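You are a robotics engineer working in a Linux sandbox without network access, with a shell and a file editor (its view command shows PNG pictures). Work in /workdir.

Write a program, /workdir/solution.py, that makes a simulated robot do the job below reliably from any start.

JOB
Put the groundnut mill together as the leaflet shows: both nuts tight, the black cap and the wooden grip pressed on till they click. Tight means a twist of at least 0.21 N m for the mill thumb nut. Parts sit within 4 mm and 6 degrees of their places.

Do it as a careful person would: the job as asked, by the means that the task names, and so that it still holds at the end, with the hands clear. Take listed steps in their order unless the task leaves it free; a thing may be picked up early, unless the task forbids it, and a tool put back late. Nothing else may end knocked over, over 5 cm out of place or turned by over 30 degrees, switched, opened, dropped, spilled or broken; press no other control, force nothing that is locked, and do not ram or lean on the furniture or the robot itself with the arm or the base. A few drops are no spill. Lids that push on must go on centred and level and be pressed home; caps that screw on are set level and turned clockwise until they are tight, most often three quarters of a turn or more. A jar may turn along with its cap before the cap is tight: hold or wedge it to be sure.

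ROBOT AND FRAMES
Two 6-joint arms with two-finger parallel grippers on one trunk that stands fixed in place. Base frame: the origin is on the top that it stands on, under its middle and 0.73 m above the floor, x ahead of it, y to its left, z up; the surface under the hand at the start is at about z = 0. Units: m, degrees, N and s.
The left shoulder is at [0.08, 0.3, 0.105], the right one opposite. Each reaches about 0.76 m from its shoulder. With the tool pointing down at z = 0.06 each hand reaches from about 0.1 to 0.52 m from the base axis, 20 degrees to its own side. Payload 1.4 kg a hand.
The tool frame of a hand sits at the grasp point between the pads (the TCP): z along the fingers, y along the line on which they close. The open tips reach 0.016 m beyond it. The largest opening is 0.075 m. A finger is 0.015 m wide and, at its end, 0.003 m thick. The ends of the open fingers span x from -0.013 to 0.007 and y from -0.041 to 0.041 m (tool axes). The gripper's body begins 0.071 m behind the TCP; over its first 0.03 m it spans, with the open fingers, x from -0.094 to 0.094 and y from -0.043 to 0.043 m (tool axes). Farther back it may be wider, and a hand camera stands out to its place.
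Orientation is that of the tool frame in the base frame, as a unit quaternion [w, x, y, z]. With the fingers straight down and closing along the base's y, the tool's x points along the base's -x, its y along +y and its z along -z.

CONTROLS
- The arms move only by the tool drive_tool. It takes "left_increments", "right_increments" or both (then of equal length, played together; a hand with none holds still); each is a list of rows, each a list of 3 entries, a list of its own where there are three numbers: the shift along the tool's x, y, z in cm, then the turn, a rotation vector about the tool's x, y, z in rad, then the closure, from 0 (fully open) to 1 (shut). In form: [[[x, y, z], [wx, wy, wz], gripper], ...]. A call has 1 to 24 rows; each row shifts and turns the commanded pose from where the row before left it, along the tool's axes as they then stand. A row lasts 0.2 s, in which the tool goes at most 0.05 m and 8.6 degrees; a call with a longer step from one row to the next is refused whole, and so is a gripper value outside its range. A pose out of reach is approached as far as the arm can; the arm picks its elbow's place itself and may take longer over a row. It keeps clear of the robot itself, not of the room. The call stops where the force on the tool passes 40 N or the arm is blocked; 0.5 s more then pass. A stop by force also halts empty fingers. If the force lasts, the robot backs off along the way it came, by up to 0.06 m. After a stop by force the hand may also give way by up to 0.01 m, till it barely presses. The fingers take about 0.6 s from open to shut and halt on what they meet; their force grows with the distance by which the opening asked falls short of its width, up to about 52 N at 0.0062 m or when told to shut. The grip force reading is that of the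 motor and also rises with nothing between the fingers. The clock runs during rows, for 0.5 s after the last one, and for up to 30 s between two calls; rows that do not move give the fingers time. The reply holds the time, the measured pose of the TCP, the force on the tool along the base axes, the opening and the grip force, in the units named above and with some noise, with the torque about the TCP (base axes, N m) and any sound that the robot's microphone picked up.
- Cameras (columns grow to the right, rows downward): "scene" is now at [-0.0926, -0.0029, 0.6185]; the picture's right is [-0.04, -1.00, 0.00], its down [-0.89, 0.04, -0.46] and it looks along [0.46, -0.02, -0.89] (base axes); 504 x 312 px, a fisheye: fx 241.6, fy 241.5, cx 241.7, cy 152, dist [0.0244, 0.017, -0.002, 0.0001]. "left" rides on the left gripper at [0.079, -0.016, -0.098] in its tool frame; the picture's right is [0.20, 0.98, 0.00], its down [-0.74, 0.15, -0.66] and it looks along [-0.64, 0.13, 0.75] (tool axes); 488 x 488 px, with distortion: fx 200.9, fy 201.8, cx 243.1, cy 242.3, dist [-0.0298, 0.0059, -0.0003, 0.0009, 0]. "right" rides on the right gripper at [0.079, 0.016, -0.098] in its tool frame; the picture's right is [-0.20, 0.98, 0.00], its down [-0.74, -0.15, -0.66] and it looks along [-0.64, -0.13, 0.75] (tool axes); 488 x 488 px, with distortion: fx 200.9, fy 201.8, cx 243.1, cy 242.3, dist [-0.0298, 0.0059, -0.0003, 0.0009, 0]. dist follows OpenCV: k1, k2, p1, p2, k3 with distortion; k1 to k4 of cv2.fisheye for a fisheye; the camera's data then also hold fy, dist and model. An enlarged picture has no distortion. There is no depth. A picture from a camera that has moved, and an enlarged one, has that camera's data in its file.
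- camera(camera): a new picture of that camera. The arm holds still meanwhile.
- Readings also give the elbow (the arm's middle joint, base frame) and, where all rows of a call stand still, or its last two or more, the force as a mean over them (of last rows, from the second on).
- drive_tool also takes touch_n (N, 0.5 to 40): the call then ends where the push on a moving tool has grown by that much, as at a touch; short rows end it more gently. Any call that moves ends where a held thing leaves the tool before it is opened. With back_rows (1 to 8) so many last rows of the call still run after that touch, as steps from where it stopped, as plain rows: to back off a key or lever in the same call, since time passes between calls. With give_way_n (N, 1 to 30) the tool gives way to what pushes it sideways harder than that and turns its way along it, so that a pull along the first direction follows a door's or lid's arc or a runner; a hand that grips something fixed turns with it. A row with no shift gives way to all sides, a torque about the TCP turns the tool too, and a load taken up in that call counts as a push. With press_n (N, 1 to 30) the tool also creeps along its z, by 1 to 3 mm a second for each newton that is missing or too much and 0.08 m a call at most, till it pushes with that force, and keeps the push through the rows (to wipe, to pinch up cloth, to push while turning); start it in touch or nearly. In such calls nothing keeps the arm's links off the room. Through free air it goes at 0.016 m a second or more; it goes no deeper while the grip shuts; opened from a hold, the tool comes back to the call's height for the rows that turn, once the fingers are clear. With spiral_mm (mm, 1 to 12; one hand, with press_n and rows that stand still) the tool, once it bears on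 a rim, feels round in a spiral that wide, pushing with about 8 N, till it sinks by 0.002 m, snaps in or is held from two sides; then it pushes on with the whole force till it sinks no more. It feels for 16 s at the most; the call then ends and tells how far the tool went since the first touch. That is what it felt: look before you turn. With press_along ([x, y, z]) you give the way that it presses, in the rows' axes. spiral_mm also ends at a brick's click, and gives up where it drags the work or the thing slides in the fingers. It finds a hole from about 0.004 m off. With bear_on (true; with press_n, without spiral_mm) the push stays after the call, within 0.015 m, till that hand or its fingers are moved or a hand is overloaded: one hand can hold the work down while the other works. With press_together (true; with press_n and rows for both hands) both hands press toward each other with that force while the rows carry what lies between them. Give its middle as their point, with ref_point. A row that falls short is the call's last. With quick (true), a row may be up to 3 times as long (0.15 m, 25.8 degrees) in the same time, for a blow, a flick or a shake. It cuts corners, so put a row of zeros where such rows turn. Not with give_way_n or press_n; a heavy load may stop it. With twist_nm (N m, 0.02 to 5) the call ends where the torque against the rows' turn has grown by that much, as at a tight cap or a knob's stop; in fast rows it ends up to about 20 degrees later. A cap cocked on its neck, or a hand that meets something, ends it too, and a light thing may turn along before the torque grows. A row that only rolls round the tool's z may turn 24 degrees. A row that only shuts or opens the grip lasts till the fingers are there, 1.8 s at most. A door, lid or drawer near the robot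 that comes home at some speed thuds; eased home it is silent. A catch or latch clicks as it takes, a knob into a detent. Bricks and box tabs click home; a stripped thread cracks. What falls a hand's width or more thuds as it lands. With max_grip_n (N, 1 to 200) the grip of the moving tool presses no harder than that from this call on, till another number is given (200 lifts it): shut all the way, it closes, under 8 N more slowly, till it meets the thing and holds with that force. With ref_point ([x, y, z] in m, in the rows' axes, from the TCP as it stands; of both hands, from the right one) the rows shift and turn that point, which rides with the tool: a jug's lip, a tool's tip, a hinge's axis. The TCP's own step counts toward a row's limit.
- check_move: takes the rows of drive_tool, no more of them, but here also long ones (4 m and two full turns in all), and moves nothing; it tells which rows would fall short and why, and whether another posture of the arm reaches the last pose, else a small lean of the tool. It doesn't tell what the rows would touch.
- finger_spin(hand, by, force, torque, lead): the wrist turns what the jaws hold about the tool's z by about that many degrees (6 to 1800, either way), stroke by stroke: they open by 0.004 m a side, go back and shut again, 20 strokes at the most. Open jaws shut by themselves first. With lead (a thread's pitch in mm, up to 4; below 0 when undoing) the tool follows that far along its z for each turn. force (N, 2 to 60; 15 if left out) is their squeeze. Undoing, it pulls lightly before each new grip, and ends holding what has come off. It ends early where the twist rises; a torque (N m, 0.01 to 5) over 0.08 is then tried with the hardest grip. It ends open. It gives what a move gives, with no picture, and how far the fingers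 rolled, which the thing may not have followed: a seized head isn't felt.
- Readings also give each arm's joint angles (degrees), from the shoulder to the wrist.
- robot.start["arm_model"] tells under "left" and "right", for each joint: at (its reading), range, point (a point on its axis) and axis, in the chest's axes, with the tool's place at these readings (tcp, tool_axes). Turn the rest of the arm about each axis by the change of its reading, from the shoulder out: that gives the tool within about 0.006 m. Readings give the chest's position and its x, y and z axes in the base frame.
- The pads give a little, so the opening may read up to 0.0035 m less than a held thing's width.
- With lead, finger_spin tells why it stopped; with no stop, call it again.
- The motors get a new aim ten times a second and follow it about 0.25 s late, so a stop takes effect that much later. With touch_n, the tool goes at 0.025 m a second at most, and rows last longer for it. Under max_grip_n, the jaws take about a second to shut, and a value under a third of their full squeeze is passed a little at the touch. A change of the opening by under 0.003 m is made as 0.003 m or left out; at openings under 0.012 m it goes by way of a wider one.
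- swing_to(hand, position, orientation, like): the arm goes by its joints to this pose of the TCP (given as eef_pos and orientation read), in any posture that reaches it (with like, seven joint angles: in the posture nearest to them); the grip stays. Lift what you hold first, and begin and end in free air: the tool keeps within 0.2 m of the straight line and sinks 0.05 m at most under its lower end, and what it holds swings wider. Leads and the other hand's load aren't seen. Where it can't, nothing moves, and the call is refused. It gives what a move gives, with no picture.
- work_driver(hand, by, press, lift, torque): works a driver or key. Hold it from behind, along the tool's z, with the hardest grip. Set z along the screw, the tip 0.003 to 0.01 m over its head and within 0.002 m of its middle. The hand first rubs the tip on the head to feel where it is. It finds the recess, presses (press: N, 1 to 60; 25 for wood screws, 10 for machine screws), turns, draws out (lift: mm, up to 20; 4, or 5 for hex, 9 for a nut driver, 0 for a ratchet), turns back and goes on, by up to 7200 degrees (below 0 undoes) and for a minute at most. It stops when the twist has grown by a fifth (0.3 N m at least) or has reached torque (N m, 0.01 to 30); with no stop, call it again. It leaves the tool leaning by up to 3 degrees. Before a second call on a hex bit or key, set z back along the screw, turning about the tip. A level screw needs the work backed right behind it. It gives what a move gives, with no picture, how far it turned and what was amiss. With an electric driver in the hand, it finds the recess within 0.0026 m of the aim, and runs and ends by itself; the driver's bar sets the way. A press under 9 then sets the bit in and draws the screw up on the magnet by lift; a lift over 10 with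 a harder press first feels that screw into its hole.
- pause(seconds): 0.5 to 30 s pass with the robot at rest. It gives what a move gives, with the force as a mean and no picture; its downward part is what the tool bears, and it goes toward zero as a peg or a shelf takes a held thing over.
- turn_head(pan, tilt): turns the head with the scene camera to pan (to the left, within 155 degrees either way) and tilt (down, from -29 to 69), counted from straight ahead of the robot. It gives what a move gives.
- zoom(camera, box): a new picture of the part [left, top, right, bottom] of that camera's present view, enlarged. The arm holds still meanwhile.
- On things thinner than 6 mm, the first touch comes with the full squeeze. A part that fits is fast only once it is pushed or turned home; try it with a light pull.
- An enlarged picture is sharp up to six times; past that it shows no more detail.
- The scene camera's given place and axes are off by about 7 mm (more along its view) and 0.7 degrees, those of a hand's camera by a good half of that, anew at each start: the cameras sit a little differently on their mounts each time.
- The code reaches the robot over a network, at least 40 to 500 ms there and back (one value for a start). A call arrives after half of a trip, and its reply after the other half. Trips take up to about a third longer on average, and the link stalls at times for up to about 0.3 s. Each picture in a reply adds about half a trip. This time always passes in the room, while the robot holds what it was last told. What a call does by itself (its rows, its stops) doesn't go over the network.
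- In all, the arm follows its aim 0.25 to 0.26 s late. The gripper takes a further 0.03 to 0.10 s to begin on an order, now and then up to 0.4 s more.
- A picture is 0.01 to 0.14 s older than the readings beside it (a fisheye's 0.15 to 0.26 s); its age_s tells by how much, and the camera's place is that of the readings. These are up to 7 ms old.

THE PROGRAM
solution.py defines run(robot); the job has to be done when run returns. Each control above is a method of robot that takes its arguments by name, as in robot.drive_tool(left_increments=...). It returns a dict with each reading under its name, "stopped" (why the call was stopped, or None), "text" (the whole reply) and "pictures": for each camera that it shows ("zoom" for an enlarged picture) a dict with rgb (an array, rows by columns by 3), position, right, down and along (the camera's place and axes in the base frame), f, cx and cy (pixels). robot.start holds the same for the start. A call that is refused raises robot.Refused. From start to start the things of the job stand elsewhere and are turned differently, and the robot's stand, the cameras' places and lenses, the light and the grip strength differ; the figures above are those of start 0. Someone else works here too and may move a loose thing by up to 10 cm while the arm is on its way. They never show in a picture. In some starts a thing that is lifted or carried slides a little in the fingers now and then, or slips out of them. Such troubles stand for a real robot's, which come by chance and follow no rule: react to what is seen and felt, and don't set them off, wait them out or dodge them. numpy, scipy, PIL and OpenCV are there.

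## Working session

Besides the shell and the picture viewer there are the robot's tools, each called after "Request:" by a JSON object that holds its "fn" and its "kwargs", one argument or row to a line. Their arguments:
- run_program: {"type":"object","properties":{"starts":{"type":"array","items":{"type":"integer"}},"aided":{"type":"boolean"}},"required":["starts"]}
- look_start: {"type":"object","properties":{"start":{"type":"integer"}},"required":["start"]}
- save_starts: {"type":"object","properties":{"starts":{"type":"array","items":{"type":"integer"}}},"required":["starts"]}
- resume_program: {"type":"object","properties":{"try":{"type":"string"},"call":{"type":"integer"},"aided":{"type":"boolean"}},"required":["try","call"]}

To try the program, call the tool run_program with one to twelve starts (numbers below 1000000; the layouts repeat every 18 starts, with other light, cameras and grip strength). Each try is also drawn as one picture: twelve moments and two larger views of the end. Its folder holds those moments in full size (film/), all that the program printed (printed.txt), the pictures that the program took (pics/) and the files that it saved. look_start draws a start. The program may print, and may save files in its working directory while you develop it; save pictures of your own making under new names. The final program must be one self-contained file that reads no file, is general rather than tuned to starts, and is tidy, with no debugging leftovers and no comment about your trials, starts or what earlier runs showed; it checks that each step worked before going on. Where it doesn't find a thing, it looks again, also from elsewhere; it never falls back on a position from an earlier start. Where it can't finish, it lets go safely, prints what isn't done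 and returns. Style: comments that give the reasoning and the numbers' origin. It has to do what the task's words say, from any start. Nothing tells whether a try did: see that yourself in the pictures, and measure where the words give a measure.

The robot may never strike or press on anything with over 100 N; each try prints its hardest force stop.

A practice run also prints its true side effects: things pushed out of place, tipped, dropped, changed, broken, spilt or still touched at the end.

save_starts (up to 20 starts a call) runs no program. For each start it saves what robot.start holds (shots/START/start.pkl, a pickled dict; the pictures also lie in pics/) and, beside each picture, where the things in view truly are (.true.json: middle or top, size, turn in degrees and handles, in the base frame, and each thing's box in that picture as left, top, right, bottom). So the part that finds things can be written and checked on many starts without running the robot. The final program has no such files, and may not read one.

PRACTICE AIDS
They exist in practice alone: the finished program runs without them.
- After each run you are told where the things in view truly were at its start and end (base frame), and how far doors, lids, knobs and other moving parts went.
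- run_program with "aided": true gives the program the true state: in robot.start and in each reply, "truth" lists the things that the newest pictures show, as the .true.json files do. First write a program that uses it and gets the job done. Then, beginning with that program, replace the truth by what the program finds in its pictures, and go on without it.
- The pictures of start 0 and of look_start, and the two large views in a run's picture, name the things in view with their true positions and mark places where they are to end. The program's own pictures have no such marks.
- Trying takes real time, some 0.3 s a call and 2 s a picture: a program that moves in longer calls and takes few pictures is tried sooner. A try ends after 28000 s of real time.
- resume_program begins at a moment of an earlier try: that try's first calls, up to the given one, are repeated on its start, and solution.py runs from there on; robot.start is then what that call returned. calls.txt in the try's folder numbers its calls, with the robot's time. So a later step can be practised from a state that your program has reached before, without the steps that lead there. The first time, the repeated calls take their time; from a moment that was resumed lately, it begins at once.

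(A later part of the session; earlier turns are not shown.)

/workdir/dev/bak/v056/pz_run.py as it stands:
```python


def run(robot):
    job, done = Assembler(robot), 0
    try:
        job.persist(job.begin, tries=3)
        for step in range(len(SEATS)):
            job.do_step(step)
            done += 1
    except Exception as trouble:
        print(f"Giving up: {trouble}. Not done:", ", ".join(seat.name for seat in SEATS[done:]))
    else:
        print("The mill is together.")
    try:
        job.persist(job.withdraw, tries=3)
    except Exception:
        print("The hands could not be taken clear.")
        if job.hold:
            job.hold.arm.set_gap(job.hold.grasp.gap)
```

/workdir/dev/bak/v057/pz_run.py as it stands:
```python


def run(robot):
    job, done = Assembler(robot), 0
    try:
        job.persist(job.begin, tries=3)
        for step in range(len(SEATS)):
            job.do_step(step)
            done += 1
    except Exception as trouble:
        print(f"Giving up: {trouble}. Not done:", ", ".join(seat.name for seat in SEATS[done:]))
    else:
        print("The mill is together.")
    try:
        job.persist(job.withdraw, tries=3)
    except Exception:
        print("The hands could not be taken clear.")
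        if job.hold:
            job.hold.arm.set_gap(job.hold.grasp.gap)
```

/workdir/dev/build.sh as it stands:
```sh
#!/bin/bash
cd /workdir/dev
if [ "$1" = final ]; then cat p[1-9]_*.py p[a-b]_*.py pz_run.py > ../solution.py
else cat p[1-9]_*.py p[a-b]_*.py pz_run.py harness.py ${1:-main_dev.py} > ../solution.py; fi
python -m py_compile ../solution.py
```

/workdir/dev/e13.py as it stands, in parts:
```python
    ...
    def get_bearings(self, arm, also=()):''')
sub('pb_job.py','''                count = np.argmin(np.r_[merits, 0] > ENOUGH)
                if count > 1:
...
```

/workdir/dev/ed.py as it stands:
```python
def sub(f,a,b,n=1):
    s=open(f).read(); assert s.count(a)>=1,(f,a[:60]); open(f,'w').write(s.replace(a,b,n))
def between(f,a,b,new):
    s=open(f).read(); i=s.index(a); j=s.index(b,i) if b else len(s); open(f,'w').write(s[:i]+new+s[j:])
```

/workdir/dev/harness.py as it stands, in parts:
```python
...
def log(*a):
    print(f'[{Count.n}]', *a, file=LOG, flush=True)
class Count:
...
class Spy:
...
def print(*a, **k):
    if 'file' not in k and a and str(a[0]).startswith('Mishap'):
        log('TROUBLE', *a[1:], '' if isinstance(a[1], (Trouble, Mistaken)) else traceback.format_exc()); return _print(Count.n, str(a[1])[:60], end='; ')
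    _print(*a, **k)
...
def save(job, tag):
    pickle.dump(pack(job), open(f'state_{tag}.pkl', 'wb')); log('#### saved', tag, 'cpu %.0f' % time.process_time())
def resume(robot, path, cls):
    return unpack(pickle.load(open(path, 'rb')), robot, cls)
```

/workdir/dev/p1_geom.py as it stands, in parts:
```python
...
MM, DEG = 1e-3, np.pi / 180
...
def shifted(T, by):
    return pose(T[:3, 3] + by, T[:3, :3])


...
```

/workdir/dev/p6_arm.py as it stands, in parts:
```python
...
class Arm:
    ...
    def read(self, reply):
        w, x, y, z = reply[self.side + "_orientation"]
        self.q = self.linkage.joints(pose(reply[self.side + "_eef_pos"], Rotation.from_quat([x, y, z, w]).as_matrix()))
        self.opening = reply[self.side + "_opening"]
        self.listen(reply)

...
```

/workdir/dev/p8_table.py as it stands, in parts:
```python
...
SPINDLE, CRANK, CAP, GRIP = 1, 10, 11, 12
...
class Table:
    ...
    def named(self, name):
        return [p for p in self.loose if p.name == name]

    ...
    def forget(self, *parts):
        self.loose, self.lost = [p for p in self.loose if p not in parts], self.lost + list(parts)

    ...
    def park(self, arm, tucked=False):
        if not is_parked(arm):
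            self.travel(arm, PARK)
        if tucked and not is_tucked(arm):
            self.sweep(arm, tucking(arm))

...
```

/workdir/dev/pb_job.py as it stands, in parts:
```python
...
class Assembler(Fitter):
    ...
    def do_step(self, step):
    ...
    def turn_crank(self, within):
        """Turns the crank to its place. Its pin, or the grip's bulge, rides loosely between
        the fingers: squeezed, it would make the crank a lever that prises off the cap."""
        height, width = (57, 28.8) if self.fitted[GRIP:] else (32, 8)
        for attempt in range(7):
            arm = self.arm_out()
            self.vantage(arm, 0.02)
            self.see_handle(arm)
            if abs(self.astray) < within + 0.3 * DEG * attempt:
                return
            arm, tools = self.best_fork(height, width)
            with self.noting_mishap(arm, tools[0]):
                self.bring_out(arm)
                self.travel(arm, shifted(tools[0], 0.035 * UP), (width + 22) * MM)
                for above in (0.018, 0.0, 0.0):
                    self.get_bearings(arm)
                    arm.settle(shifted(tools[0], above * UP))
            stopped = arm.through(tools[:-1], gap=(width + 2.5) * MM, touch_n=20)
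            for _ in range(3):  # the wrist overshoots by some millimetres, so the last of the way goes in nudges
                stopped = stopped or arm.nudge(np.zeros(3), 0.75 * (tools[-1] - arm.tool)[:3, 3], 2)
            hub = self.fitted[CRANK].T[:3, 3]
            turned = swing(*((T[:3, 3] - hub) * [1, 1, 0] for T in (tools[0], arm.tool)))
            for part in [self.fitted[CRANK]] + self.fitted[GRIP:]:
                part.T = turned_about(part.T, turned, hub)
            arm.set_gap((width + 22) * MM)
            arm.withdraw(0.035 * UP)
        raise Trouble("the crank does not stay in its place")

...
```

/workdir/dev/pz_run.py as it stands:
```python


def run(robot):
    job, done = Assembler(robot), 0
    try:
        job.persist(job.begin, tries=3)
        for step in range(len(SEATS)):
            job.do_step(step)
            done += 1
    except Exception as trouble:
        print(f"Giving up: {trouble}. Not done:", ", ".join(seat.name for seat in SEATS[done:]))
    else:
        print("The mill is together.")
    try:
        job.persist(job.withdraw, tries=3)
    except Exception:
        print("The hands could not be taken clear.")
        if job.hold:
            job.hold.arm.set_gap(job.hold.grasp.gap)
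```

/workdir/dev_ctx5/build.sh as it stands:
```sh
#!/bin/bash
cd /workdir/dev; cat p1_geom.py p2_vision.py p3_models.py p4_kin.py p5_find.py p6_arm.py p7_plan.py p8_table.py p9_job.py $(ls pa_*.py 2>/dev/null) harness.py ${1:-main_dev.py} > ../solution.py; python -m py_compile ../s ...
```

```bash
cd /workdir/dev; cat > /tmp/e.py <<'EOF'
from ed import *
sub('pb_job.py', '''        for _ in range(3):
            if step == GRIP:
                self.turn_crank(1.3 * DEG)  # 2 mm at the grip
            if self.cap_is_home:
                return
''', '''        for pressed in range(3):
            if step == GRIP:
                self.turn_crank(1.3 * DEG)  # 2 mm at the grip
            # A cap that has popped can go home again unheard. It has, if 40 N twice bring no click: it takes under 30.
            if self.cap_is_home or pressed == 2 and "pop" in self.sounds:
                return
''')
EOF
PYTHONPATH=. python /tmp/e.py; sed -n 80,200p harness.py; W=200 ./lg 057_start140 205 275 "get_bearings|see_hold|   sag|learn" | head -90
```

```text
Fitter.take_hold = take
wrap_method(Fitter, 'see_peg', lambda s, d, *a: log('  PEG', d * 1000, 'TRUE', true('spindle')))
wrap_method(Fitter, 'lower', lambda s, ok, goal, *a: log('  LOWERED', ok, '%.1f' % ((s.hold.pose - goal)[2, 3] / MM)))
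def _rise(s, r, arm, part, *a):
    if r is None: return log('  RISE', part.name, 'ABSENT', 'TRUE', true(part.name))
    log('  RISE', part.name, '%.1f' % (r / MM), 'sup %.2f' % edge_strengths(Count.view, part.kind.solids, shifted(part.T, r * UP), s.scene(part) + [arm.hand()]).mean(), 'TRUE', true(part.name))
    cv2.imwrite(f'f{Count.n:04d}_inspect.jpg', overlay(Count.view, [(part.kind.solids, shifted(part.T, r * UP))], s.scene(part))[..., ::-1])
wrap_method(Fitter, 'rise_of', _rise)
wrap_method(Assembler, 'see_handle', lambda s, T, arm: log('  HANDLE', (inverse(arm.tool) @ T @ [PIN * MM, 0, 0.0356, 1])[:3] / MM, turn_of(inverse(s.stand @ SEATS[CRANK].place) @ T) / DEG, true('crank')))
wrap_method(Assembler, 'see_hexagon', lambda s, o: log('  HEX %.0f' % (yaw_of(s.fitted[1].T) / DEG), true('spindle')))
wrap_method(Assembler, 'widest_swivel', lambda s, o, n: log('SWIVEL', o[0].side, len(o[1]) * 7, '%.0f' % (np.arccos(-o[1][0, 2, 2]) / DEG)))
wrap_method(Assembler, 'best_fork', lambda s, o, *a: log('FORK', o[0].side, len(o[1]), 'astray %.0f' % (s.astray / DEG), 'head %.0f tilt %.0f' % (np.arctan2(-o[1][0][0, 1], o[1][0][1, 1]) / DEG, np.arccos(-o[1][0][2, 2]) / DEG)))
wrap_method(Arm, 'learn', lambda s, o, *a: log('   learn', s.side, s.offsets / DEG, s.drift * 1000, turn_of(s.bias) / DEG))
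def _surv(s, o):
    log('SURVEY', s.stand[:2, 3] * 1000, [(p.name, np.round(p.middle[:2] * 1000).astype(int).tolist()) for p in s.loose])
    log('TRUTH', [(t['name'], [round(c * 1000) for c in t['centre']], t['tilt']) for t in Count.truth])
wrap_method(Table, 'survey', _surv)
def _head(s, v, *a):
    pickle.dump(dict(rgb=v.rgb, focal=v.focal, centre=v.centre, eye=v.eye, truth=Count.truth), open(f'head{Count.n:04d}.pkl', 'wb'))
wrap_method(Table, 'head_view', _head); wrap_method(Table, 'second_eye', _head)
wrap_method(Table, 'centre_frame', lambda s, o: log('CENTRED', s.stand[:2, 3] * 1000, [a.drift * 1000 for a in s.arms]))
_print = print
def print(*a, **k):
    if 'file' not in k and a and str(a[0]).startswith('Mishap'):
        log('TROUBLE', *a[1:], '' if isinstance(a[1], (Trouble, Mistaken)) else traceback.format_exc()); return _print(Count.n, str(a[1])[:60], end='; ')
    _print(*a, **k)
_look = Arm.look
def look(s, *a):
    Count.view = _look(s, *a); Count.arm = (s.side, s.q.copy(), s.linkage.tool(s.q), s.mount, s.opening); return Count.view
Arm.look = look
wrap_method(Arm, 'send', lambda s, o, *a: log('   sag', (s.aim - s.q) / DEG, 'q', s.q / DEG))
def pack(job):
    P = lambda p: p and (p.name, p.T)
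    arms = [{k: v for k, v in a.__dict__.items() if k not in ('robot', 'linkage', 'reply', 'lens')} for a in job.arms]
    d = {k: v for k, v in job.__dict__.items() if k not in ('robot', 'arms', 'loose', 'fitted', 'hold', 'head', 'move', 'mishaps', 'lost')}
    lens = lambda v: {k: x for k, x in v.__dict__.items() if k not in ('rgb', 'log')}
    return dict(d=d, arms=arms, links=[a.linkage.__dict__ for a in job.arms], lenses=[lens(a.lens) for a in job.arms], loose=[P(p) for p in job.loose], fitted=[P(p) for p in job.fitted], head=lens(job.head), n=Count.n)
def unpack(S, robot, cls):
    def make(c, d):
        o = c.__new__(c); o.__dict__.update(d); return o
    job = make(cls, S['d']); job.robot = robot; job.hold = None; job.sounds = []
    job.arms = [make(Arm, dict(a, robot=robot, sounds=job.sounds, linkage=make(Linkage, k), lens=make(View, l))) for a, k, l in zip(S['arms'], S['links'], S['lenses'])]
    job.loose = [Part(*p) for p in S['loose']]; job.fitted = [Part(*p) for p in S['fitted']]
    job.head = make(View, S['head'])
    job.mishaps = []
    for k, v in dict(lost=[], blind=0, daring=0.0, fixtures=cKDTree(job.clutter)).items(): job.__dict__.setdefault(k, v)
    job.sounds += ["snap"] * (len(job.fitted) > CAP)
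    for a in job.arms:
        a.__dict__.setdefault('trail', np.zeros((0, 6)))
        if not hasattr(a, 'offsets'):
            a.offsets = np.zeros(6); a.sightings = []; a.bias, a.drift = a.at_mill; a.at_mill = None
    Count.n = S['n']; return job
def save(job, tag):
    pickle.dump(pack(job), open(f'state_{tag}.pkl', 'wb')); log('#### saved', tag, 'cpu %.0f' % time.process_time())
def resume(robot, path, cls):
    return unpack(pickle.load(open(path, 'rb')), robot, cls)
[205] drive l 2 [406.8 266.8 241.4] F [0 1 0] M [-0.03 0.07 -0.06] o 24.0 g 60 
[206] drive l 2 [406.8 266.8 241.4] F [1 0 0] M [-0.03 0.07 -0.07] o 24.0 g 60 
[207] drive l 2 [407.4 265. 242.3] F [-3 0 -4] M [-0.04 0.07 -0.07] o 24.0 g 60 
[209] second_eye stand sup 0.62 d [-0.43 -0.45 -0.05] r [0.09 0.06 0.02]
[209] see_lean peg sup 0.52 d [-0.05 0.13 -0.02] r [1.48 0.11 0. ]
[209] see_lean peg sup 0.52 d [-0.05 0.13 -0.01] r [1.47 0.14 0. ]
[209] see_lean peg sup 0.23 d [ 0.05 -0.05 0.01] r [-0.59 1.15 0. ]
[209] see_lean peg sup 0.52 d [-0.05 0.12 -0.02] r [1.47 0.13 0. ]
[209] see_lean peg sup 0.52 d [-0.05 0.12 -0.02] r [1.47 0.13 0. ]
[209] PEG [ 0.34 -4.29 -0.07] TRUE [405, 268, 124] yaw -59 tilt 2
[209] OBS worm [ -0.86 0.01 221.09] lean [-0.16 0.03] yaw 10.3 TRUE [404, 266, 238] yaw 58 tilt 1
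[210] drive l 4 [408.3 264.4 231.4] F [1 1 2] M [-0.02 0.04 -0.08] o 24.0 g 60 
[212] second_eye stand sup 0.63 d [-0.55 -0.49 0.04] r [0.09 0.06 0.02]
[212] see_lean peg sup 0.53 d [-0.05 0.1 -0.03] r [ 1.57 -0.16 0. ]
[212] see_lean peg sup 0.53 d [-0.04 0.1 -0.03] r [ 1.57 -0.15 0. ]
[212] see_lean peg sup 0.21 d [-0. 0.01 -0.02] r [ 0.36 -0.66 -0. ]
[212] see_lean peg sup 0.52 d [-0.05 0.12 -0.02] r [1.52 0.01 0. ]
[212] see_lean peg sup 0.53 d [-0.05 0.1 -0.03] r [ 1.57 -0.16 0. ]
[212] PEG [-0.54 -4.62 -0.1 ] TRUE [405, 268, 124] yaw -59 tilt 2
[212] OBS worm [ 0.23 -0.06 210.22] lean [ 1.88 -0.5 ] yaw 10.4 TRUE [405, 265, 227] yaw 58 tilt 1
[213] drive l 17 {'touch_n': 12} [406.9 265.5 153.4] F [ 6 -2 1] M [0.08 0.08 0.07] o 24.0 g 60 
[214] OBS worm [ 0.13 -4.15 131.97] lean [-0.68 0.11] yaw 8.3 TRUE [404, 266, 149] yaw 56 tilt 0
[214] LOWERED True -0.0
[215] drive l 1 [407.9 263.9 153.8] F [ 5 -1 3] M [0.06 0.08 0.03] o 42.0 g 0 
[216] drive l 11 [404.5 264.4 249.6] F [-6 0 -6] M [ 0.03 -0.06 0.04] o 42.0 g 0 
[217] drive l 7 [339.3 274. 256.8] F [ 3 -1 4] M [0.05 0.08 0.04] o 42.0 g 0 
[217] travel left q [ -4. 100. 72. 87. -1. -4.] t 1.5
[218] RISE worm 0.6 sup 0.62 TRUE [405, 270, 115] yaw 54 tilt 0
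[218] #### saved 5 cpu 117
[218] === TAKE hopper left merit 0.67 at [223.81 495.61 26. ] head 40 tilt 32 -> head -31 tilt 32 pt [-42. 24.25 40. ] twist 0 skew 0 SEAT
[219] drive l 13 [259.2 440. 95.6] F [-1 -1 2] M [-0.11 0.06 -0.05] o 33.0 g 0 
[219] travel left q [ 22. 108. 115. 61. 22. -13.] t 3.1
[220] sight hopper sup 0.13 d [-27.68 11.68 7.74] r [-0.09 -0.12 1.16]
[220] sight hopper sup 0.15 d [-32.53 -3.66 16.34] r [-1.09 0.77 0.12]
[220] sight hopper sup 0.14 d [-27.81 23.61 3.62] r [-0.38 -0.12 2.52]
[220] sight hopper sup 0.13 d [-29.86 5. 12.01] r [-0.64 0.55 -0.11]
[220] sight hopper sup 0.16 d [-32.74 -2.64 17.34] r [-2.1 1.44 -0.94]
[221] reconsider hopper sup 0.08 d [ 6.14 -1.03 -0.06] r [ 0.06 -0.34 0.9 ]
[221] TROUBLE the hopper is not where it was 
[223] drive l 23 [295.2 301. 535.4] F [-1 0 -3] M [-0.06 0.08 -0.03] o 33.0 g 0 
[223] travel left q [ 0. 130. 75. 40. -0. 1.] t 5.2
[229] SURVEY [415.48 269.41] [('holder', [521, 25]), ('crank', [549, 270]), ('bridge', [267, 182]), ('nut', [356, 38]), ('nut', [406, 98]), ('grip', [613, -66]), ('collar', [515, 149]), ('cap', [331, 
[229] TRUTH [('paste bowl', [405, 269, 47], 0), ('mill spindle', [405, 269, 124], 0), ('lower burr', [405, 269, 70], 0), ('upper burr', [405, 269, 88], 0), ('feed worm', [405, 270, 115], 0), ('mill ho
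[229] === TAKE hopper left merit 0.36 at [168.99 540.84 26. ] head 17 tilt 28 -> head -55 tilt 28 pt [-28.51 39.24 40. ] twist 0 skew 0 SEAT
[230] drive l 21 [178.1 469.6 93.4] F [2 1 2] M [ 0. -0.08 -0.03] o 33.0 g 0 
[230] travel left q [ 47. 121. 122. 63. 3. 29.] t 8.9
[231] sight hopper sup 0.78 d [-1.7 5.09 4.58] r [ 0.81 0.59 -0.65]
[232] reconsider hopper sup 0.74 d [ 0.01 0.04 -0.39] r [-0. 0.17 -0.01]
[232] reconsider hopper sup 0.74 d [ 0.05 0.22 -0.26] r [0.06 0.12 0.09]
[232] reconsider hopper sup 0.30 d [ 0.05 0.07 -0.2 ] r [-0.08 0.03 -0.01]
[232] reconsider hopper sup 0.26 d [-1.97 0.71 0.13] r [-0.05 -0.06 -0.81]
[232] reconsider hopper sup 0.24 d [ 0.19 -0.63 -0.25] r [ 0.14 -0.18 -0.34]
[232] reconsider hopper sup 0.24 d [ 0.29 0.57 -0.58] r [ 0.5 -0.2 0.52]
[232] reconsider hopper sup 0.23 d [ 0.91 -0.08 -0.17] r [0.06 0.04 0.5 ]
[232] reconsider hopper sup 0.18 d [ 0.02 -0.1 0.11] r [ 0.02 0.06 -0.14]
[232] reconsider hopper sup 0.26 d [-0.13 -0.02 -0.06] r [-0.02 0.07 0.68]
[233] drive l 4 [179.9 482.8 76.8] F [2 1 3] M [-0.04 0.04 0.06] o 33.0 g 0 
[234] drive l 2 [177.7 483.2 75. ] F [2 0 3] M [-0.04 0.05 0.07] o 33.0 g 0 
[235] sight hopper sup 0.75 d [0.33 0.09 0.1 ] r [-0.12 0. -0.15]
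[236] drive l 5 {'touch_n': 25} [173.6 492.2 44. ] F [ 0 -1 2] M [-0.05 0.03 0.06] o 33.0 g 0 
[237] sight hopper sup 0.72 d [0.15 0.17 0.3 ] r [-0.05 0.15 -0.18]
[238] drive l 2 [173.8 491.9 42.9] F [ 0 -1 0] M [0.02 0.04 0.04] o 33.0 g 0 
[239] drive l 1 [173.8 492.5 43.1] F [2 0 2] M [-0.04 -0.01 0.07] o 5.8 g 59 
[240] drive l 7 [171.4 485.5 97.1] F [ 0 0 -6] M [-0.06 -0.03 0.01] o 1.2 g 60 
[240] TROUBLE the hopper has slipped out of the fingers 
[241] drive l 1 [171.2 486.6 98.4] F [-1 -2 -3] M [-0.03 0.05 0.03] o 13.2 g 0 
[243] drive l 22 [298.2 299.2 541.4] F [ 0 1 -6] M [ 0.08 0.09 -0.04] o 13.2 g 0 
[243] travel left q [ -1. 130. 74. 39. 1. -0.] t 6.0
[249] SURVEY [415.48 269.41] [('holder', [521, 25]), ('crank', [549, 270]), ('bridge', [267, 182]), ('nut', [356, 38]), ('nut', [406, 98]), ('grip', [613, -66]), ('collar', [515, 149]), ('cap', [331, 
[249] TRUTH [('paste bowl', [405, 269, 47], 0), ('mill spindle', [405, 269, 124], 0), ('lower burr', [405, 269, 70], 0), ('upper burr', [405, 269, 88], 0), ('feed worm', [405, 270, 115], 0), ('mill ho
[249] TROUBLE no arm can bring the hopper from where it lies 
[250] TROUBLE no arm can bring the hopper from where it lies 
[251] TROUBLE no arm can bring the hopper from where it lies 
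[258] SURVEY [415.48 269.41] [('holder', [521, 25]), ('crank', [549, 270]), ('bridge', [267, 182]), ('nut', [356, 38]), ('nut', [406, 98]), ('grip', [613, -66]), ('collar', [515, 149]), ('cap', [331, 
[258] TRUTH [('paste bowl', [405, 269, 47], 0), ('mill spindle', [405, 269, 124], 0), ('lower burr', [405, 269, 70], 0), ('upper burr', [405, 269, 88], 0), ('feed worm', [405, 270, 115], 0), ('mill ho
[258] TROUBLE no arm can bring the hopper from where it lies 
[265] SURVEY [415.48 269.41] [('holder', [521, 25]), ('crank', [549, 270]), ('bridge', [267, 182]), ('nut', [356, 38]), ('nut', [406, 98]), ('grip', [613, -66]), ('collar', [515, 149]), ('cap', [331, 
[265] TRUTH [('paste bowl', [405, 269, 47], 0), ('mill spindle', [405, 269, 124], 0), ('lower burr', [405, 269, 70], 0), ('upper burr', [405, 269, 88], 0), ('feed worm', [405, 270, 115], 0), ('mill ho
[265] TROUBLE no arm can bring the hopper from where it lies 
[272] SURVEY [415.48 269.41] [('holder', [521, 25]), ('crank', [549, 270]), ('bridge', [267, 182]), ('nut', [356, 38]), ('nut', [406, 98]), ('grip', [613, -66]), ('collar', [515, 149]), ('cap', [331, 
[272] TRUTH [('paste bowl', [405, 269, 47], 0), ('mill spindle', [405, 269, 124], 0), ('lower burr', [405, 269, 70], 0), ('upper burr', [405, 269, 88], 0), ('feed worm', [405, 270, 115], 0), ('mill ho
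[273] drive l 24 [313.1 406.6 160.4] F [ 1 -1 2] M [-0.02 -0.07 -0.05] o 10.2 g 0 
[274] drive l 7 [257.8 419.9 104.3] F [0 0 1] M [-0.04 -0.08 -0.04] o 10.2 g 0 
[274] travel left q [ 21. 102. 106. 82. 28. -84.] t 11.1
```

```bash
cd /workdir/dev; grep -A1 "^\[243\]" /workdir/runs/057_start140/log.txt | cut -c1-200; grep -n "def forget" -A14 p8_table.py p9_plan.py; grep -n "def look_for" -A26 p8_table.py p9_plan.py; grep -n "def park" -A16 p8_table.py
```

```text
[243]    drive l 22  [298.2 299.2 541.4] F [ 0  1 -6] M [ 0.08  0.09 -0.04] o 13.2 g 0  
[243]    sag [ 0.93 -0.03 -0.18 -0.68 -0.88 -0.64] q [ -0.77 129.61  74.33  38.86   0.85  -0.01]
[243]    sag [ 0.4  -0.03 -0.18 -0.68 -0.88 -0.64] q [ -0.77 129.61  74.33  38.86   0.85  -0.01]
[243] travel left q [ -1. 130.  74.  39.   1.  -0.] t 6.0
[249] SURVEY [415.48 269.41] [('holder', [521, 25]), ('crank', [549, 270]), ('bridge', [267, 182]), ('nut', [356, 38]), ('nut', [406, 98]), ('grip', [613, -66]), ('collar', [515, 149]), ('cap', [331, 
p8_table.py:271:    def forget(self, *parts):
p8_table.py-272-        self.loose, self.lost = [p for p in self.loose if p not in parts], self.lost + list(parts)
p8_table.py-273-
p8_table.py-274-    def was_lost(self, part):
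p8_table.py-275-        return part in self.loose and any(other.kind is part.kind for other in self.lost)
p8_table.py-276-
p8_table.py-277-    def has_gone(self, view, colours, part):
p8_table.py-278-        """Whether bare table shows where the part was. The slim spindle goes with its holder."""
p8_table.py-279-        if part.name == "spindle" and part.T[2, 2] > 0.9:
p8_table.py-280-            return all(self.has_gone(view, colours, holder) for holder in self.named("holder"))
p8_table.py-281-        pixels = view.project(carry(part.T, part.kind.core))
p8_table.py-282-        return view.pick(colours.table & ~colours.blank, pixels, False).mean() > 0.3
p8_table.py-283-
p8_table.py-284-    def missing(self, name):
p8_table.py-285-        wanted = 1 if name == "holder" else sum(seat.name == name for seat in SEATS[len(self.fitted):])
p8_table.py:459:    def look_for(self, name):
p8_table.py-460-        """Searches for a missing part with the head, and then with the hands' cameras. Returns whether it is found."""
p8_table.py-461-        count = self.missing(name)
p8_table.py-462-        self.survey()
p8_table.py-463-        return self.missing(name) < count or self.look_around(name)
p8_table.py-464-
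p8_table.py-465-    def look_around(self, name):
p8_table.py-466-        """Looks first where the head cannot see, and near where the part was last. Each
p8_table.py-467-        look takes in a patch round the nearly shut fingers. Returns whether it is found."""
p8_table.py-468-        spots, gap = grid(self.bench[0], (BENCH[1][0], self.left_edge), 0.025) + 0.01 * UP, 0.01
p8_table.py-469-        spots = spots[cKDTree(carry(self.stand, STAND_SKIN)).query(spots)[0] > 0.012]
p8_table.py-470-
p8_table.py-471-        def in_sight(eye, points, *more):
p8_table.py-472-            return first_hit(self.scene() + list(more), eye, unit(points - eye)) > np.linalg.norm(points - eye, axis=1)
p8_table.py-473-        last = [p.middle for p in self.lost if p.name == name][-1:] or [self.stand[:3, 3]]
p8_table.py-474-        odds = np.exp(-np.linalg.norm((spots - last[0])[:, :2], axis=1) / 0.12)
p8_table.py-475-        odds[in_sight(self.head.eye[:3, 3], spots)] *= 0.2
p8_table.py-476-        looks, count = [], self.missing(name)
p8_table.py-477-        for arm in self.arms:
p8_table.py-478-            tools = spread_out(arm, (0.17, 0.24, 0.31, 0.38, 0.45), ((0.08, 5), (0.11, 30), (0.18, 15), (0.2, 35)),
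p8_table.py-479-                               (-70, -35, 0, 35, 70))
p8_table.py-480-            # Each search draws other places to look from.
p8_table.py-481-            tools = tools[(arm.linkage.slack(arm.joints(tools)) > 5 * DEG) & (np.random.random(len(tools)) < 0.5)]
p8_table.py-482-            for tool in tools[self.space(arm).clearance(arm, arm.joints(tools), gap) > 0.02]:
p8_table.py-483-                eye = carry(tool, arm.mount[:3, 3])
p8_table.py-484-                seen = np.flatnonzero((unit(spots - eye) @ tool[:3, :3] @ unit([-0.4, 0, 0.9]) > np.cos(24 * DEG))
p8_table.py-485-                                      & (np.linalg.norm(spots - eye, axis=1) < 0.4))
372:    def park(self, arm, tucked=False):
373-        if not is_parked(arm):
374-            self.travel(arm, PARK)
375-        if tucked and not is_tucked(arm):
376-            self.sweep(arm, tucking(arm))
377-
378-    def vantage(self, arm, room):
379-        """Goes to a place, `room` clear of things, from which the hand's camera sees the whole mill."""
380-        heading = np.arctan2(*(self.stand[:2, 3] - arm.linkage.base[:2])[::-1])
381-        back = np.array([np.cos(heading), np.sin(heading), 0])
382-        views = np.array([pose(self.stand[:3, 3] - d * back + z * UP, hand_axes(heading, t * DEG))
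383-                          for d in (0.07, 0.11, 0.15, 0.2, 0.25, 0.31) for z, t in ((0.26, 32), (0.22, 25), (0.17, 18))])
384-        q = arm.joints(views)
385-        gap = max(arm.gap, 0.04)  # it looks between the fingers, too
386-        free = np.minimum(self.space(arm).clearance(arm, np.nan_to_num(q), gap, self.load_points(arm)), room)
387-        self.travel(arm, views[np.argmax(np.where(arm.linkage.slack(q) > 4 * DEG, free, -1))], gap)
388-
```

```bash
cd /workdir/dev; cat > main_y.py <<'EOF'
def run(robot):
    robot = Spy(robot)
    try:
        job = resume(robot, '/workdir/runs/057_start140/state_5.pkl', Assembler)
        Count.n = 243
        arm = job.arms[0]
        arm.read(robot.start)
        arm.aim = arm.q + np.array([0.4, -0.03, -0.18, -0.68, -0.88, -0.64]) * DEG
        arm.gap, arm.lean, arm.at_mill = 0.0132, np.zeros(6), None
        hopper = job.named('hopper')[0]
        hopper.T = shifted(hopper.T, np.array([-0.055, 0.045, 0]))
        job.forget(hopper)
        job.do_step(5); save(job, 6)
        for arm in job.arms: job.park(arm)
        print('DONE')
    except Exception:
        log(traceback.format_exc()); print('FAILED', traceback.format_exc()[-300:])
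EOF
./build.sh main_y.py
```

```text
(no output)
```

Request:
{"fn": "resume_program", "kwargs": {
  "try": "057_start140",
  "call": 243,
  "aided": true
}}

```text
start 140: the program ran to its end; ended at 687 s after 63 calls; force stops 0; side effects: none; picture: runs/058_start140/film.png
truly, at the start (base frame, m): paste bowl middle [0.393, 0.515, 0.017], turned -100.0 degrees; mill spindle middle [0.513, 0.026, 0.1], turned -86.0 degrees; lower burr middle [0.164, 0.291, 0.008], turned 143.0 degrees; upper burr middle [0.34, -0.036, 0.011], turned 85.0 degrees; feed worm middle [0.302, 0.309, 0.017], turned 28.0 degrees; mill hopper middle [0.211, 0.494, 0.026], turned 160.0 degrees; bridge bar middle [0.258, 0.181, 0.007], turned -83.0 degrees; spacer collar middle [0.506, 0.15, 0.015], turned -162.0 degrees; mill crank middle [0.539, 0.272, 0.021], turned -98.0 degrees; mill thumb nut middle [0.398, 0.099, 0.01], turned -83.0 degrees; mill thumb nut middle [0.347, 0.038, 0.01], turned -113.0 degrees; spindle cap middle [0.322, 0.089, 0.01], turned -83.0 degrees; crank grip middle [0.607, -0.064, 0.014], turned -96.0 degrees; mill stand middle [0.405, 0.27, 0.089], turned -90.0 degrees; burner crown middle [0.475, -0.23, 0.011], turned -90.0 degrees; one-ring cooker middle [0.448, -0.42, 0.04], turned -90.0 degrees
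truly, at the end (base frame, m): paste bowl middle [0.405, 0.269, 0.047], turned -130.0 degrees; mill spindle middle [0.405, 0.269, 0.124], turned -60.0 degrees; lower burr middle [0.405, 0.269, 0.07], turned 172.0 degrees; upper burr middle [0.405, 0.269, 0.088], turned 133.0 degrees; feed worm middle [0.405, 0.27, 0.115], turned 54.0 degrees; mill hopper middle [0.405, 0.27, 0.12], turned 91.0 degrees; bridge bar middle [0.258, 0.181, 0.007], turned -83.0 degrees; spacer collar middle [0.506, 0.15, 0.015], turned -162.0 degrees; mill crank middle [0.539, 0.272, 0.021], turned -98.0 degrees; mill thumb nut middle [0.398, 0.099, 0.01], turned -83.0 degrees; mill thumb nut middle [0.347, 0.038, 0.01], turned -113.0 degrees; spindle cap middle [0.322, 0.089, 0.01], turned -83.0 degrees; crank grip middle [0.607, -0.064, 0.014], turned -96.0 degrees
DONE
```

```bash
cd /workdir/dev; W=190 ./lg 058_start140 243 290 "get_bearings|see_hold|   sag|learn|see_lean|reconsider" | head -70
```

```text
[249] SURVEY [415.48 269.41] [('holder', [521, 25]), ('crank', [549, 270]), ('bridge', [267, 182]), ('nut', [356, 38]), ('nut', [406, 98]), ('grip', [613, -66]), ('collar', [515, 149]), ('ca
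[249] TRUTH [('paste bowl', [405, 269, 47], 0), ('mill spindle', [405, 269, 124], 0), ('lower burr', [405, 269, 70], 0), ('upper burr', [405, 269, 88], 0), ('feed worm', [405, 270, 115], 0),
[250] drive l 19 [339.3 272.3 257.1] F [-1 0 -2] M [ 0.1 -0.07 -0.02] o 13.2 g 0 
[251] drive l 1 [339. 272. 256.9] F [2 0 3] M [ 0.07 -0.06 0.02] o 40.2 g 0 
[251] travel left q [ -4. 101. 73. 87. -2. -6.] t 11.1
[253] drive l 24 [180. 578.9 135.4] F [-2 -3 -2] M [-0.09 0.05 -0.11] o 10.2 g 0 
[253] travel left q [ 60. 106. 108. 54. 19. -28.] t 4.8
[254] sight hopper sup 0.66 d [-3.57 1.98 6.91] r [-1.89 0.93 -0.61]
[256] drive l 3 [181.4 584.5 122. ] F [ 2 -2 3] M [-0.06 0.05 0.09] o 10.2 g 0 
[257] drive l 2 [180.8 583.3 119.7] F [-1 0 0] M [0. 0.02 0.04] o 10.2 g 0 
[258] sight hopper sup 0.61 d [-0.02 -0.79 -0.44] r [-0.03 0.33 0.17]
[259] drive l 5 {'touch_n': 15} [180.3 584.2 88.9] F [-2 0 2] M [-0.09 -0.02 -0.1 ] o 10.2 g 0 
[260] drive l 2 [181.1 583.5 86.2] F [-3 -4 -2] M [ 0.02 -0.03 -0.08] o 10.2 g 0 
[261] drive l 7 {'touch_n': 15} [154.3 534.4 86.2] F [4 3 2] M [ 0.06 -0.02 0.08] o 10.2 g 0 
[262] drive l 5 [154.9 532.9 123. ] F [-2 -1 -4] M [ 0.06 -0.05 -0.01] o 10.2 g 0 
[263] drive l 24 [311.5 318.7 516. ] F [ 0 1 -3] M [-0.06 0.05 0.08] o 10.2 g 0 
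[264] drive l 4 [297.3 301.6 538.6] F [ 0 -2 -2] M [-0.06 0.1 0.01] o 10.2 g 0 
[264] travel left q [ -0. 130. 75. 39. 1. 0.] t 4.9
[270] SURVEY [415.48 269.41] [('holder', [521, 25]), ('crank', [549, 270]), ('bridge', [267, 182]), ('nut', [356, 38]), ('nut', [406, 98]), ('grip', [613, -66]), ('collar', [515, 149]), ('ca
[270] TRUTH [('paste bowl', [405, 269, 47], 0), ('mill spindle', [405, 269, 124], 0), ('lower burr', [405, 269, 70], 0), ('upper burr', [405, 269, 88], 0), ('feed worm', [405, 270, 115], 0),
[270] === TAKE hopper left merit 0.71 at [166.45 551.43 25.99] head 31 tilt 32 -> head -43 tilt 32 pt [-36.04 32.45 40. ] twist 0 skew 0 SEAT
[271] drive l 21 [189.9 486.4 92.5] F [ 0 -2 2] M [ 0.01 -0.07 0.04] o 10.2 g 0 
[272] drive l 1 [189.4 486.7 91.8] F [1 0 2] M [-0.02 -0.1 -0.01] o 33.1 g 0 
[272] travel left q [ 47. 119. 123. 56. 7. 17.] t 10.2
[273] sight hopper sup 0.73 d [-1.67 4.98 4.92] r [ 0.65 0.74 -0.38]
[275] drive l 4 [192.5 499.8 76.4] F [1 0 3] M [-0.04 0.05 0.06] o 33.1 g 0 
[276] drive l 2 [187.8 498.6 74.5] F [3 2 1] M [ 0.03 -0.08 0.06] o 33.1 g 0 
[277] sight hopper sup 0.74 d [-0.05 0.35 0.69] r [ 0.03 -0.05 -0.16]
[278] drive l 5 {'touch_n': 25} [181.1 508. 45. ] F [ 1 -2 2] M [-0.03 0.08 0.12] o 33.1 g 0 
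[279] sight hopper sup 0.71 d [-0.32 0.33 -0.06] r [-0.02 0.07 -0.22]
[280] drive l 2 [182.5 506.8 41.3] F [-1 -2 -2] M [-0.03 0.07 0.07] o 33.1 g 0 
[281] drive l 2 [181.9 508. 44. ] F [ 3 1 -1] M [-0.01 0.07 0.04] o 33.1 g 0 
[282] drive l 2 [182.1 507.7 43.8] F [1 1 2] M [-0.06 0.11 0.03] o 33.1 g 0 
[283] drive l 1 [182. 507.8 43.6] F [ 1 -2 2] M [-0.06 0.2 0.07] o 5.4 g 60 
[284] drive l 7 [179.5 501.6 99.7] F [-1 0 -5] M [-0.01 -0.05 0. ] o 5.4 g 60 
[286] drive l 22 [377.5 230. 269.5] F [ 5 -2 4] M [-0.04 0.2 0.04] o 5.3 g 60 
[286] travel left q [-16. 92. 62. 88. -0. 28.] t 7.8
[287] OBS hopper [ 6.8 -3.9 228.66] lean [0.11 0.6 ] yaw 89.6 TRUE [413, 266, 255] yaw 91 tilt 1
[288] drive l 9 {'touch_n': 15} [369.8 234.8 197.6] F [ 4 -1 2] M [-0.12 0.17 0.02] o 5.3 g 60 
[289] OBS hopper [ -0.34 0.78 157.88] lean [ 0.56 -0.21] yaw 88.9 TRUE [405, 270, 183] yaw 91 tilt 0
[290] drive l 2 [369.4 234. 195.3] F [ 3 -2 2] M [-0.09 0.19 0.01] o 5.3 g 60 
```

View /workdir/runs/058_start140/film.png

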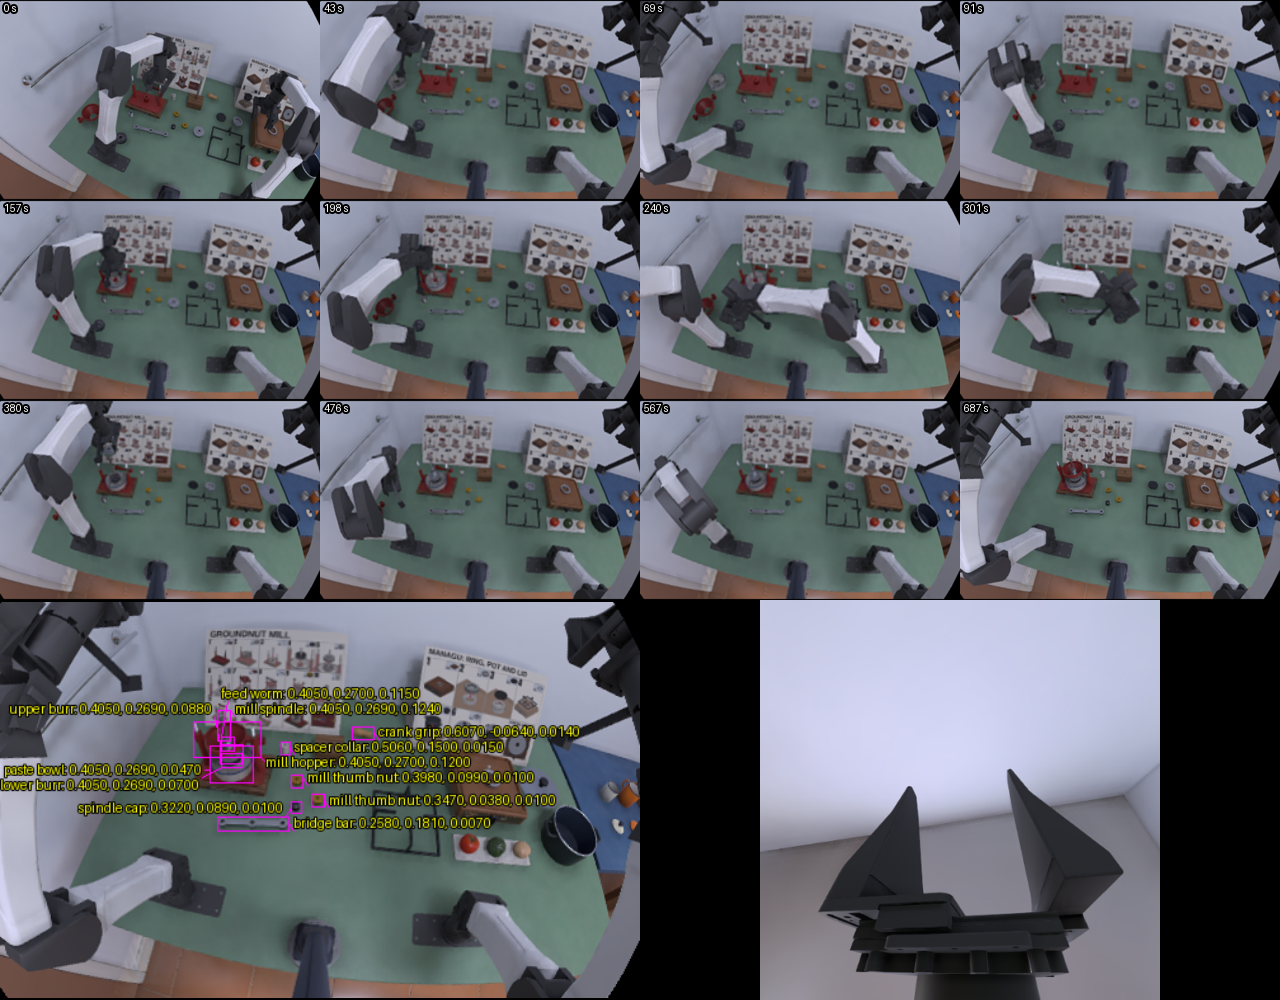

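```bash
cd /workdir/dev; ./build.sh final; wc -l ../solution.py; awk 'length>125 {print FILENAME": "FNR": "length}' p[1-9]_*.py p[a-b]_*.py pz_run.py; python -m pyflakes ../solution.py 2>&1 | head; grep -n -i "trial\|start [0-9]\|earlier run\|debug\|TODO\|open(\|pickle\|truth" ../solution.py | head; sed -n 1,60p ../solution.py
```

```text
2819 ../solution.py
p7_plan.py: 91: 127
p7_plan.py: 237: 132
p8_table.py: 234: 126
p8_table.py: 303: 126
pb_job.py: 281: 127
pb_job.py: 286: 126
python3.13: No module named pyflakes
1198:    def wide_open(self):
1207:    return grasps + [grasp.wide_open() for grasp in grasps if length(part.middle[:2]) < 0.12]
"""Puts the groundnut mill together in the leaflet's order.

The head's camera finds the stand and the parts by fitting their shapes to its
pictures. For each part the planner picks an arm and a grasp that serve both
where it lies and at its seat, if need be by way of a free spot on the table.
The arms' readings are off by more than the parts' play, so every approach is
steered by the hand's camera, and every step is checked by a picture, the
fingers' opening, the twist or a click before the next begins.
"""
import contextlib
import copy
import functools

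import numpy as np
import cv2
from scipy.optimize import least_squares
from scipy.sparse.csgraph import dijkstra
from scipy.spatial import ConvexHull, cKDTree
from scipy.spatial.transform import Rotation

# ----------------------------------------------------------------------------
# Poses are 4 x 4 matrices. Lengths are metres; MM and DEG make numbers legible.
# ----------------------------------------------------------------------------
MM, DEG = 1e-3, np.pi / 180
UP = np.array([0.0, 0.0, 1.0])


def unit(v):
    v = np.asarray(v, float)
    return v / np.maximum(np.linalg.norm(v, axis=-1, keepdims=True), 1e-12)


def length(v):
    return float(np.linalg.norm(v))


def wrap(angle, period=2 * np.pi):
    return (angle + period / 2) % period - period / 2


def turn(vector):
    return cv2.Rodrigues(np.asarray(vector, float))[0]


def turn_of(matrix):
    return Rotation.from_matrix(matrix[:3, :3]).as_rotvec()


def pose(place=(0, 0, 0), axes=None):
    T = np.eye(4)
    T[:3, 3] = place
    if axes is not None:
        T[:3, :3] = axes
    return T


def upright(place, yaw=0.0):
    return pose(place, turn(UP * yaw))
```

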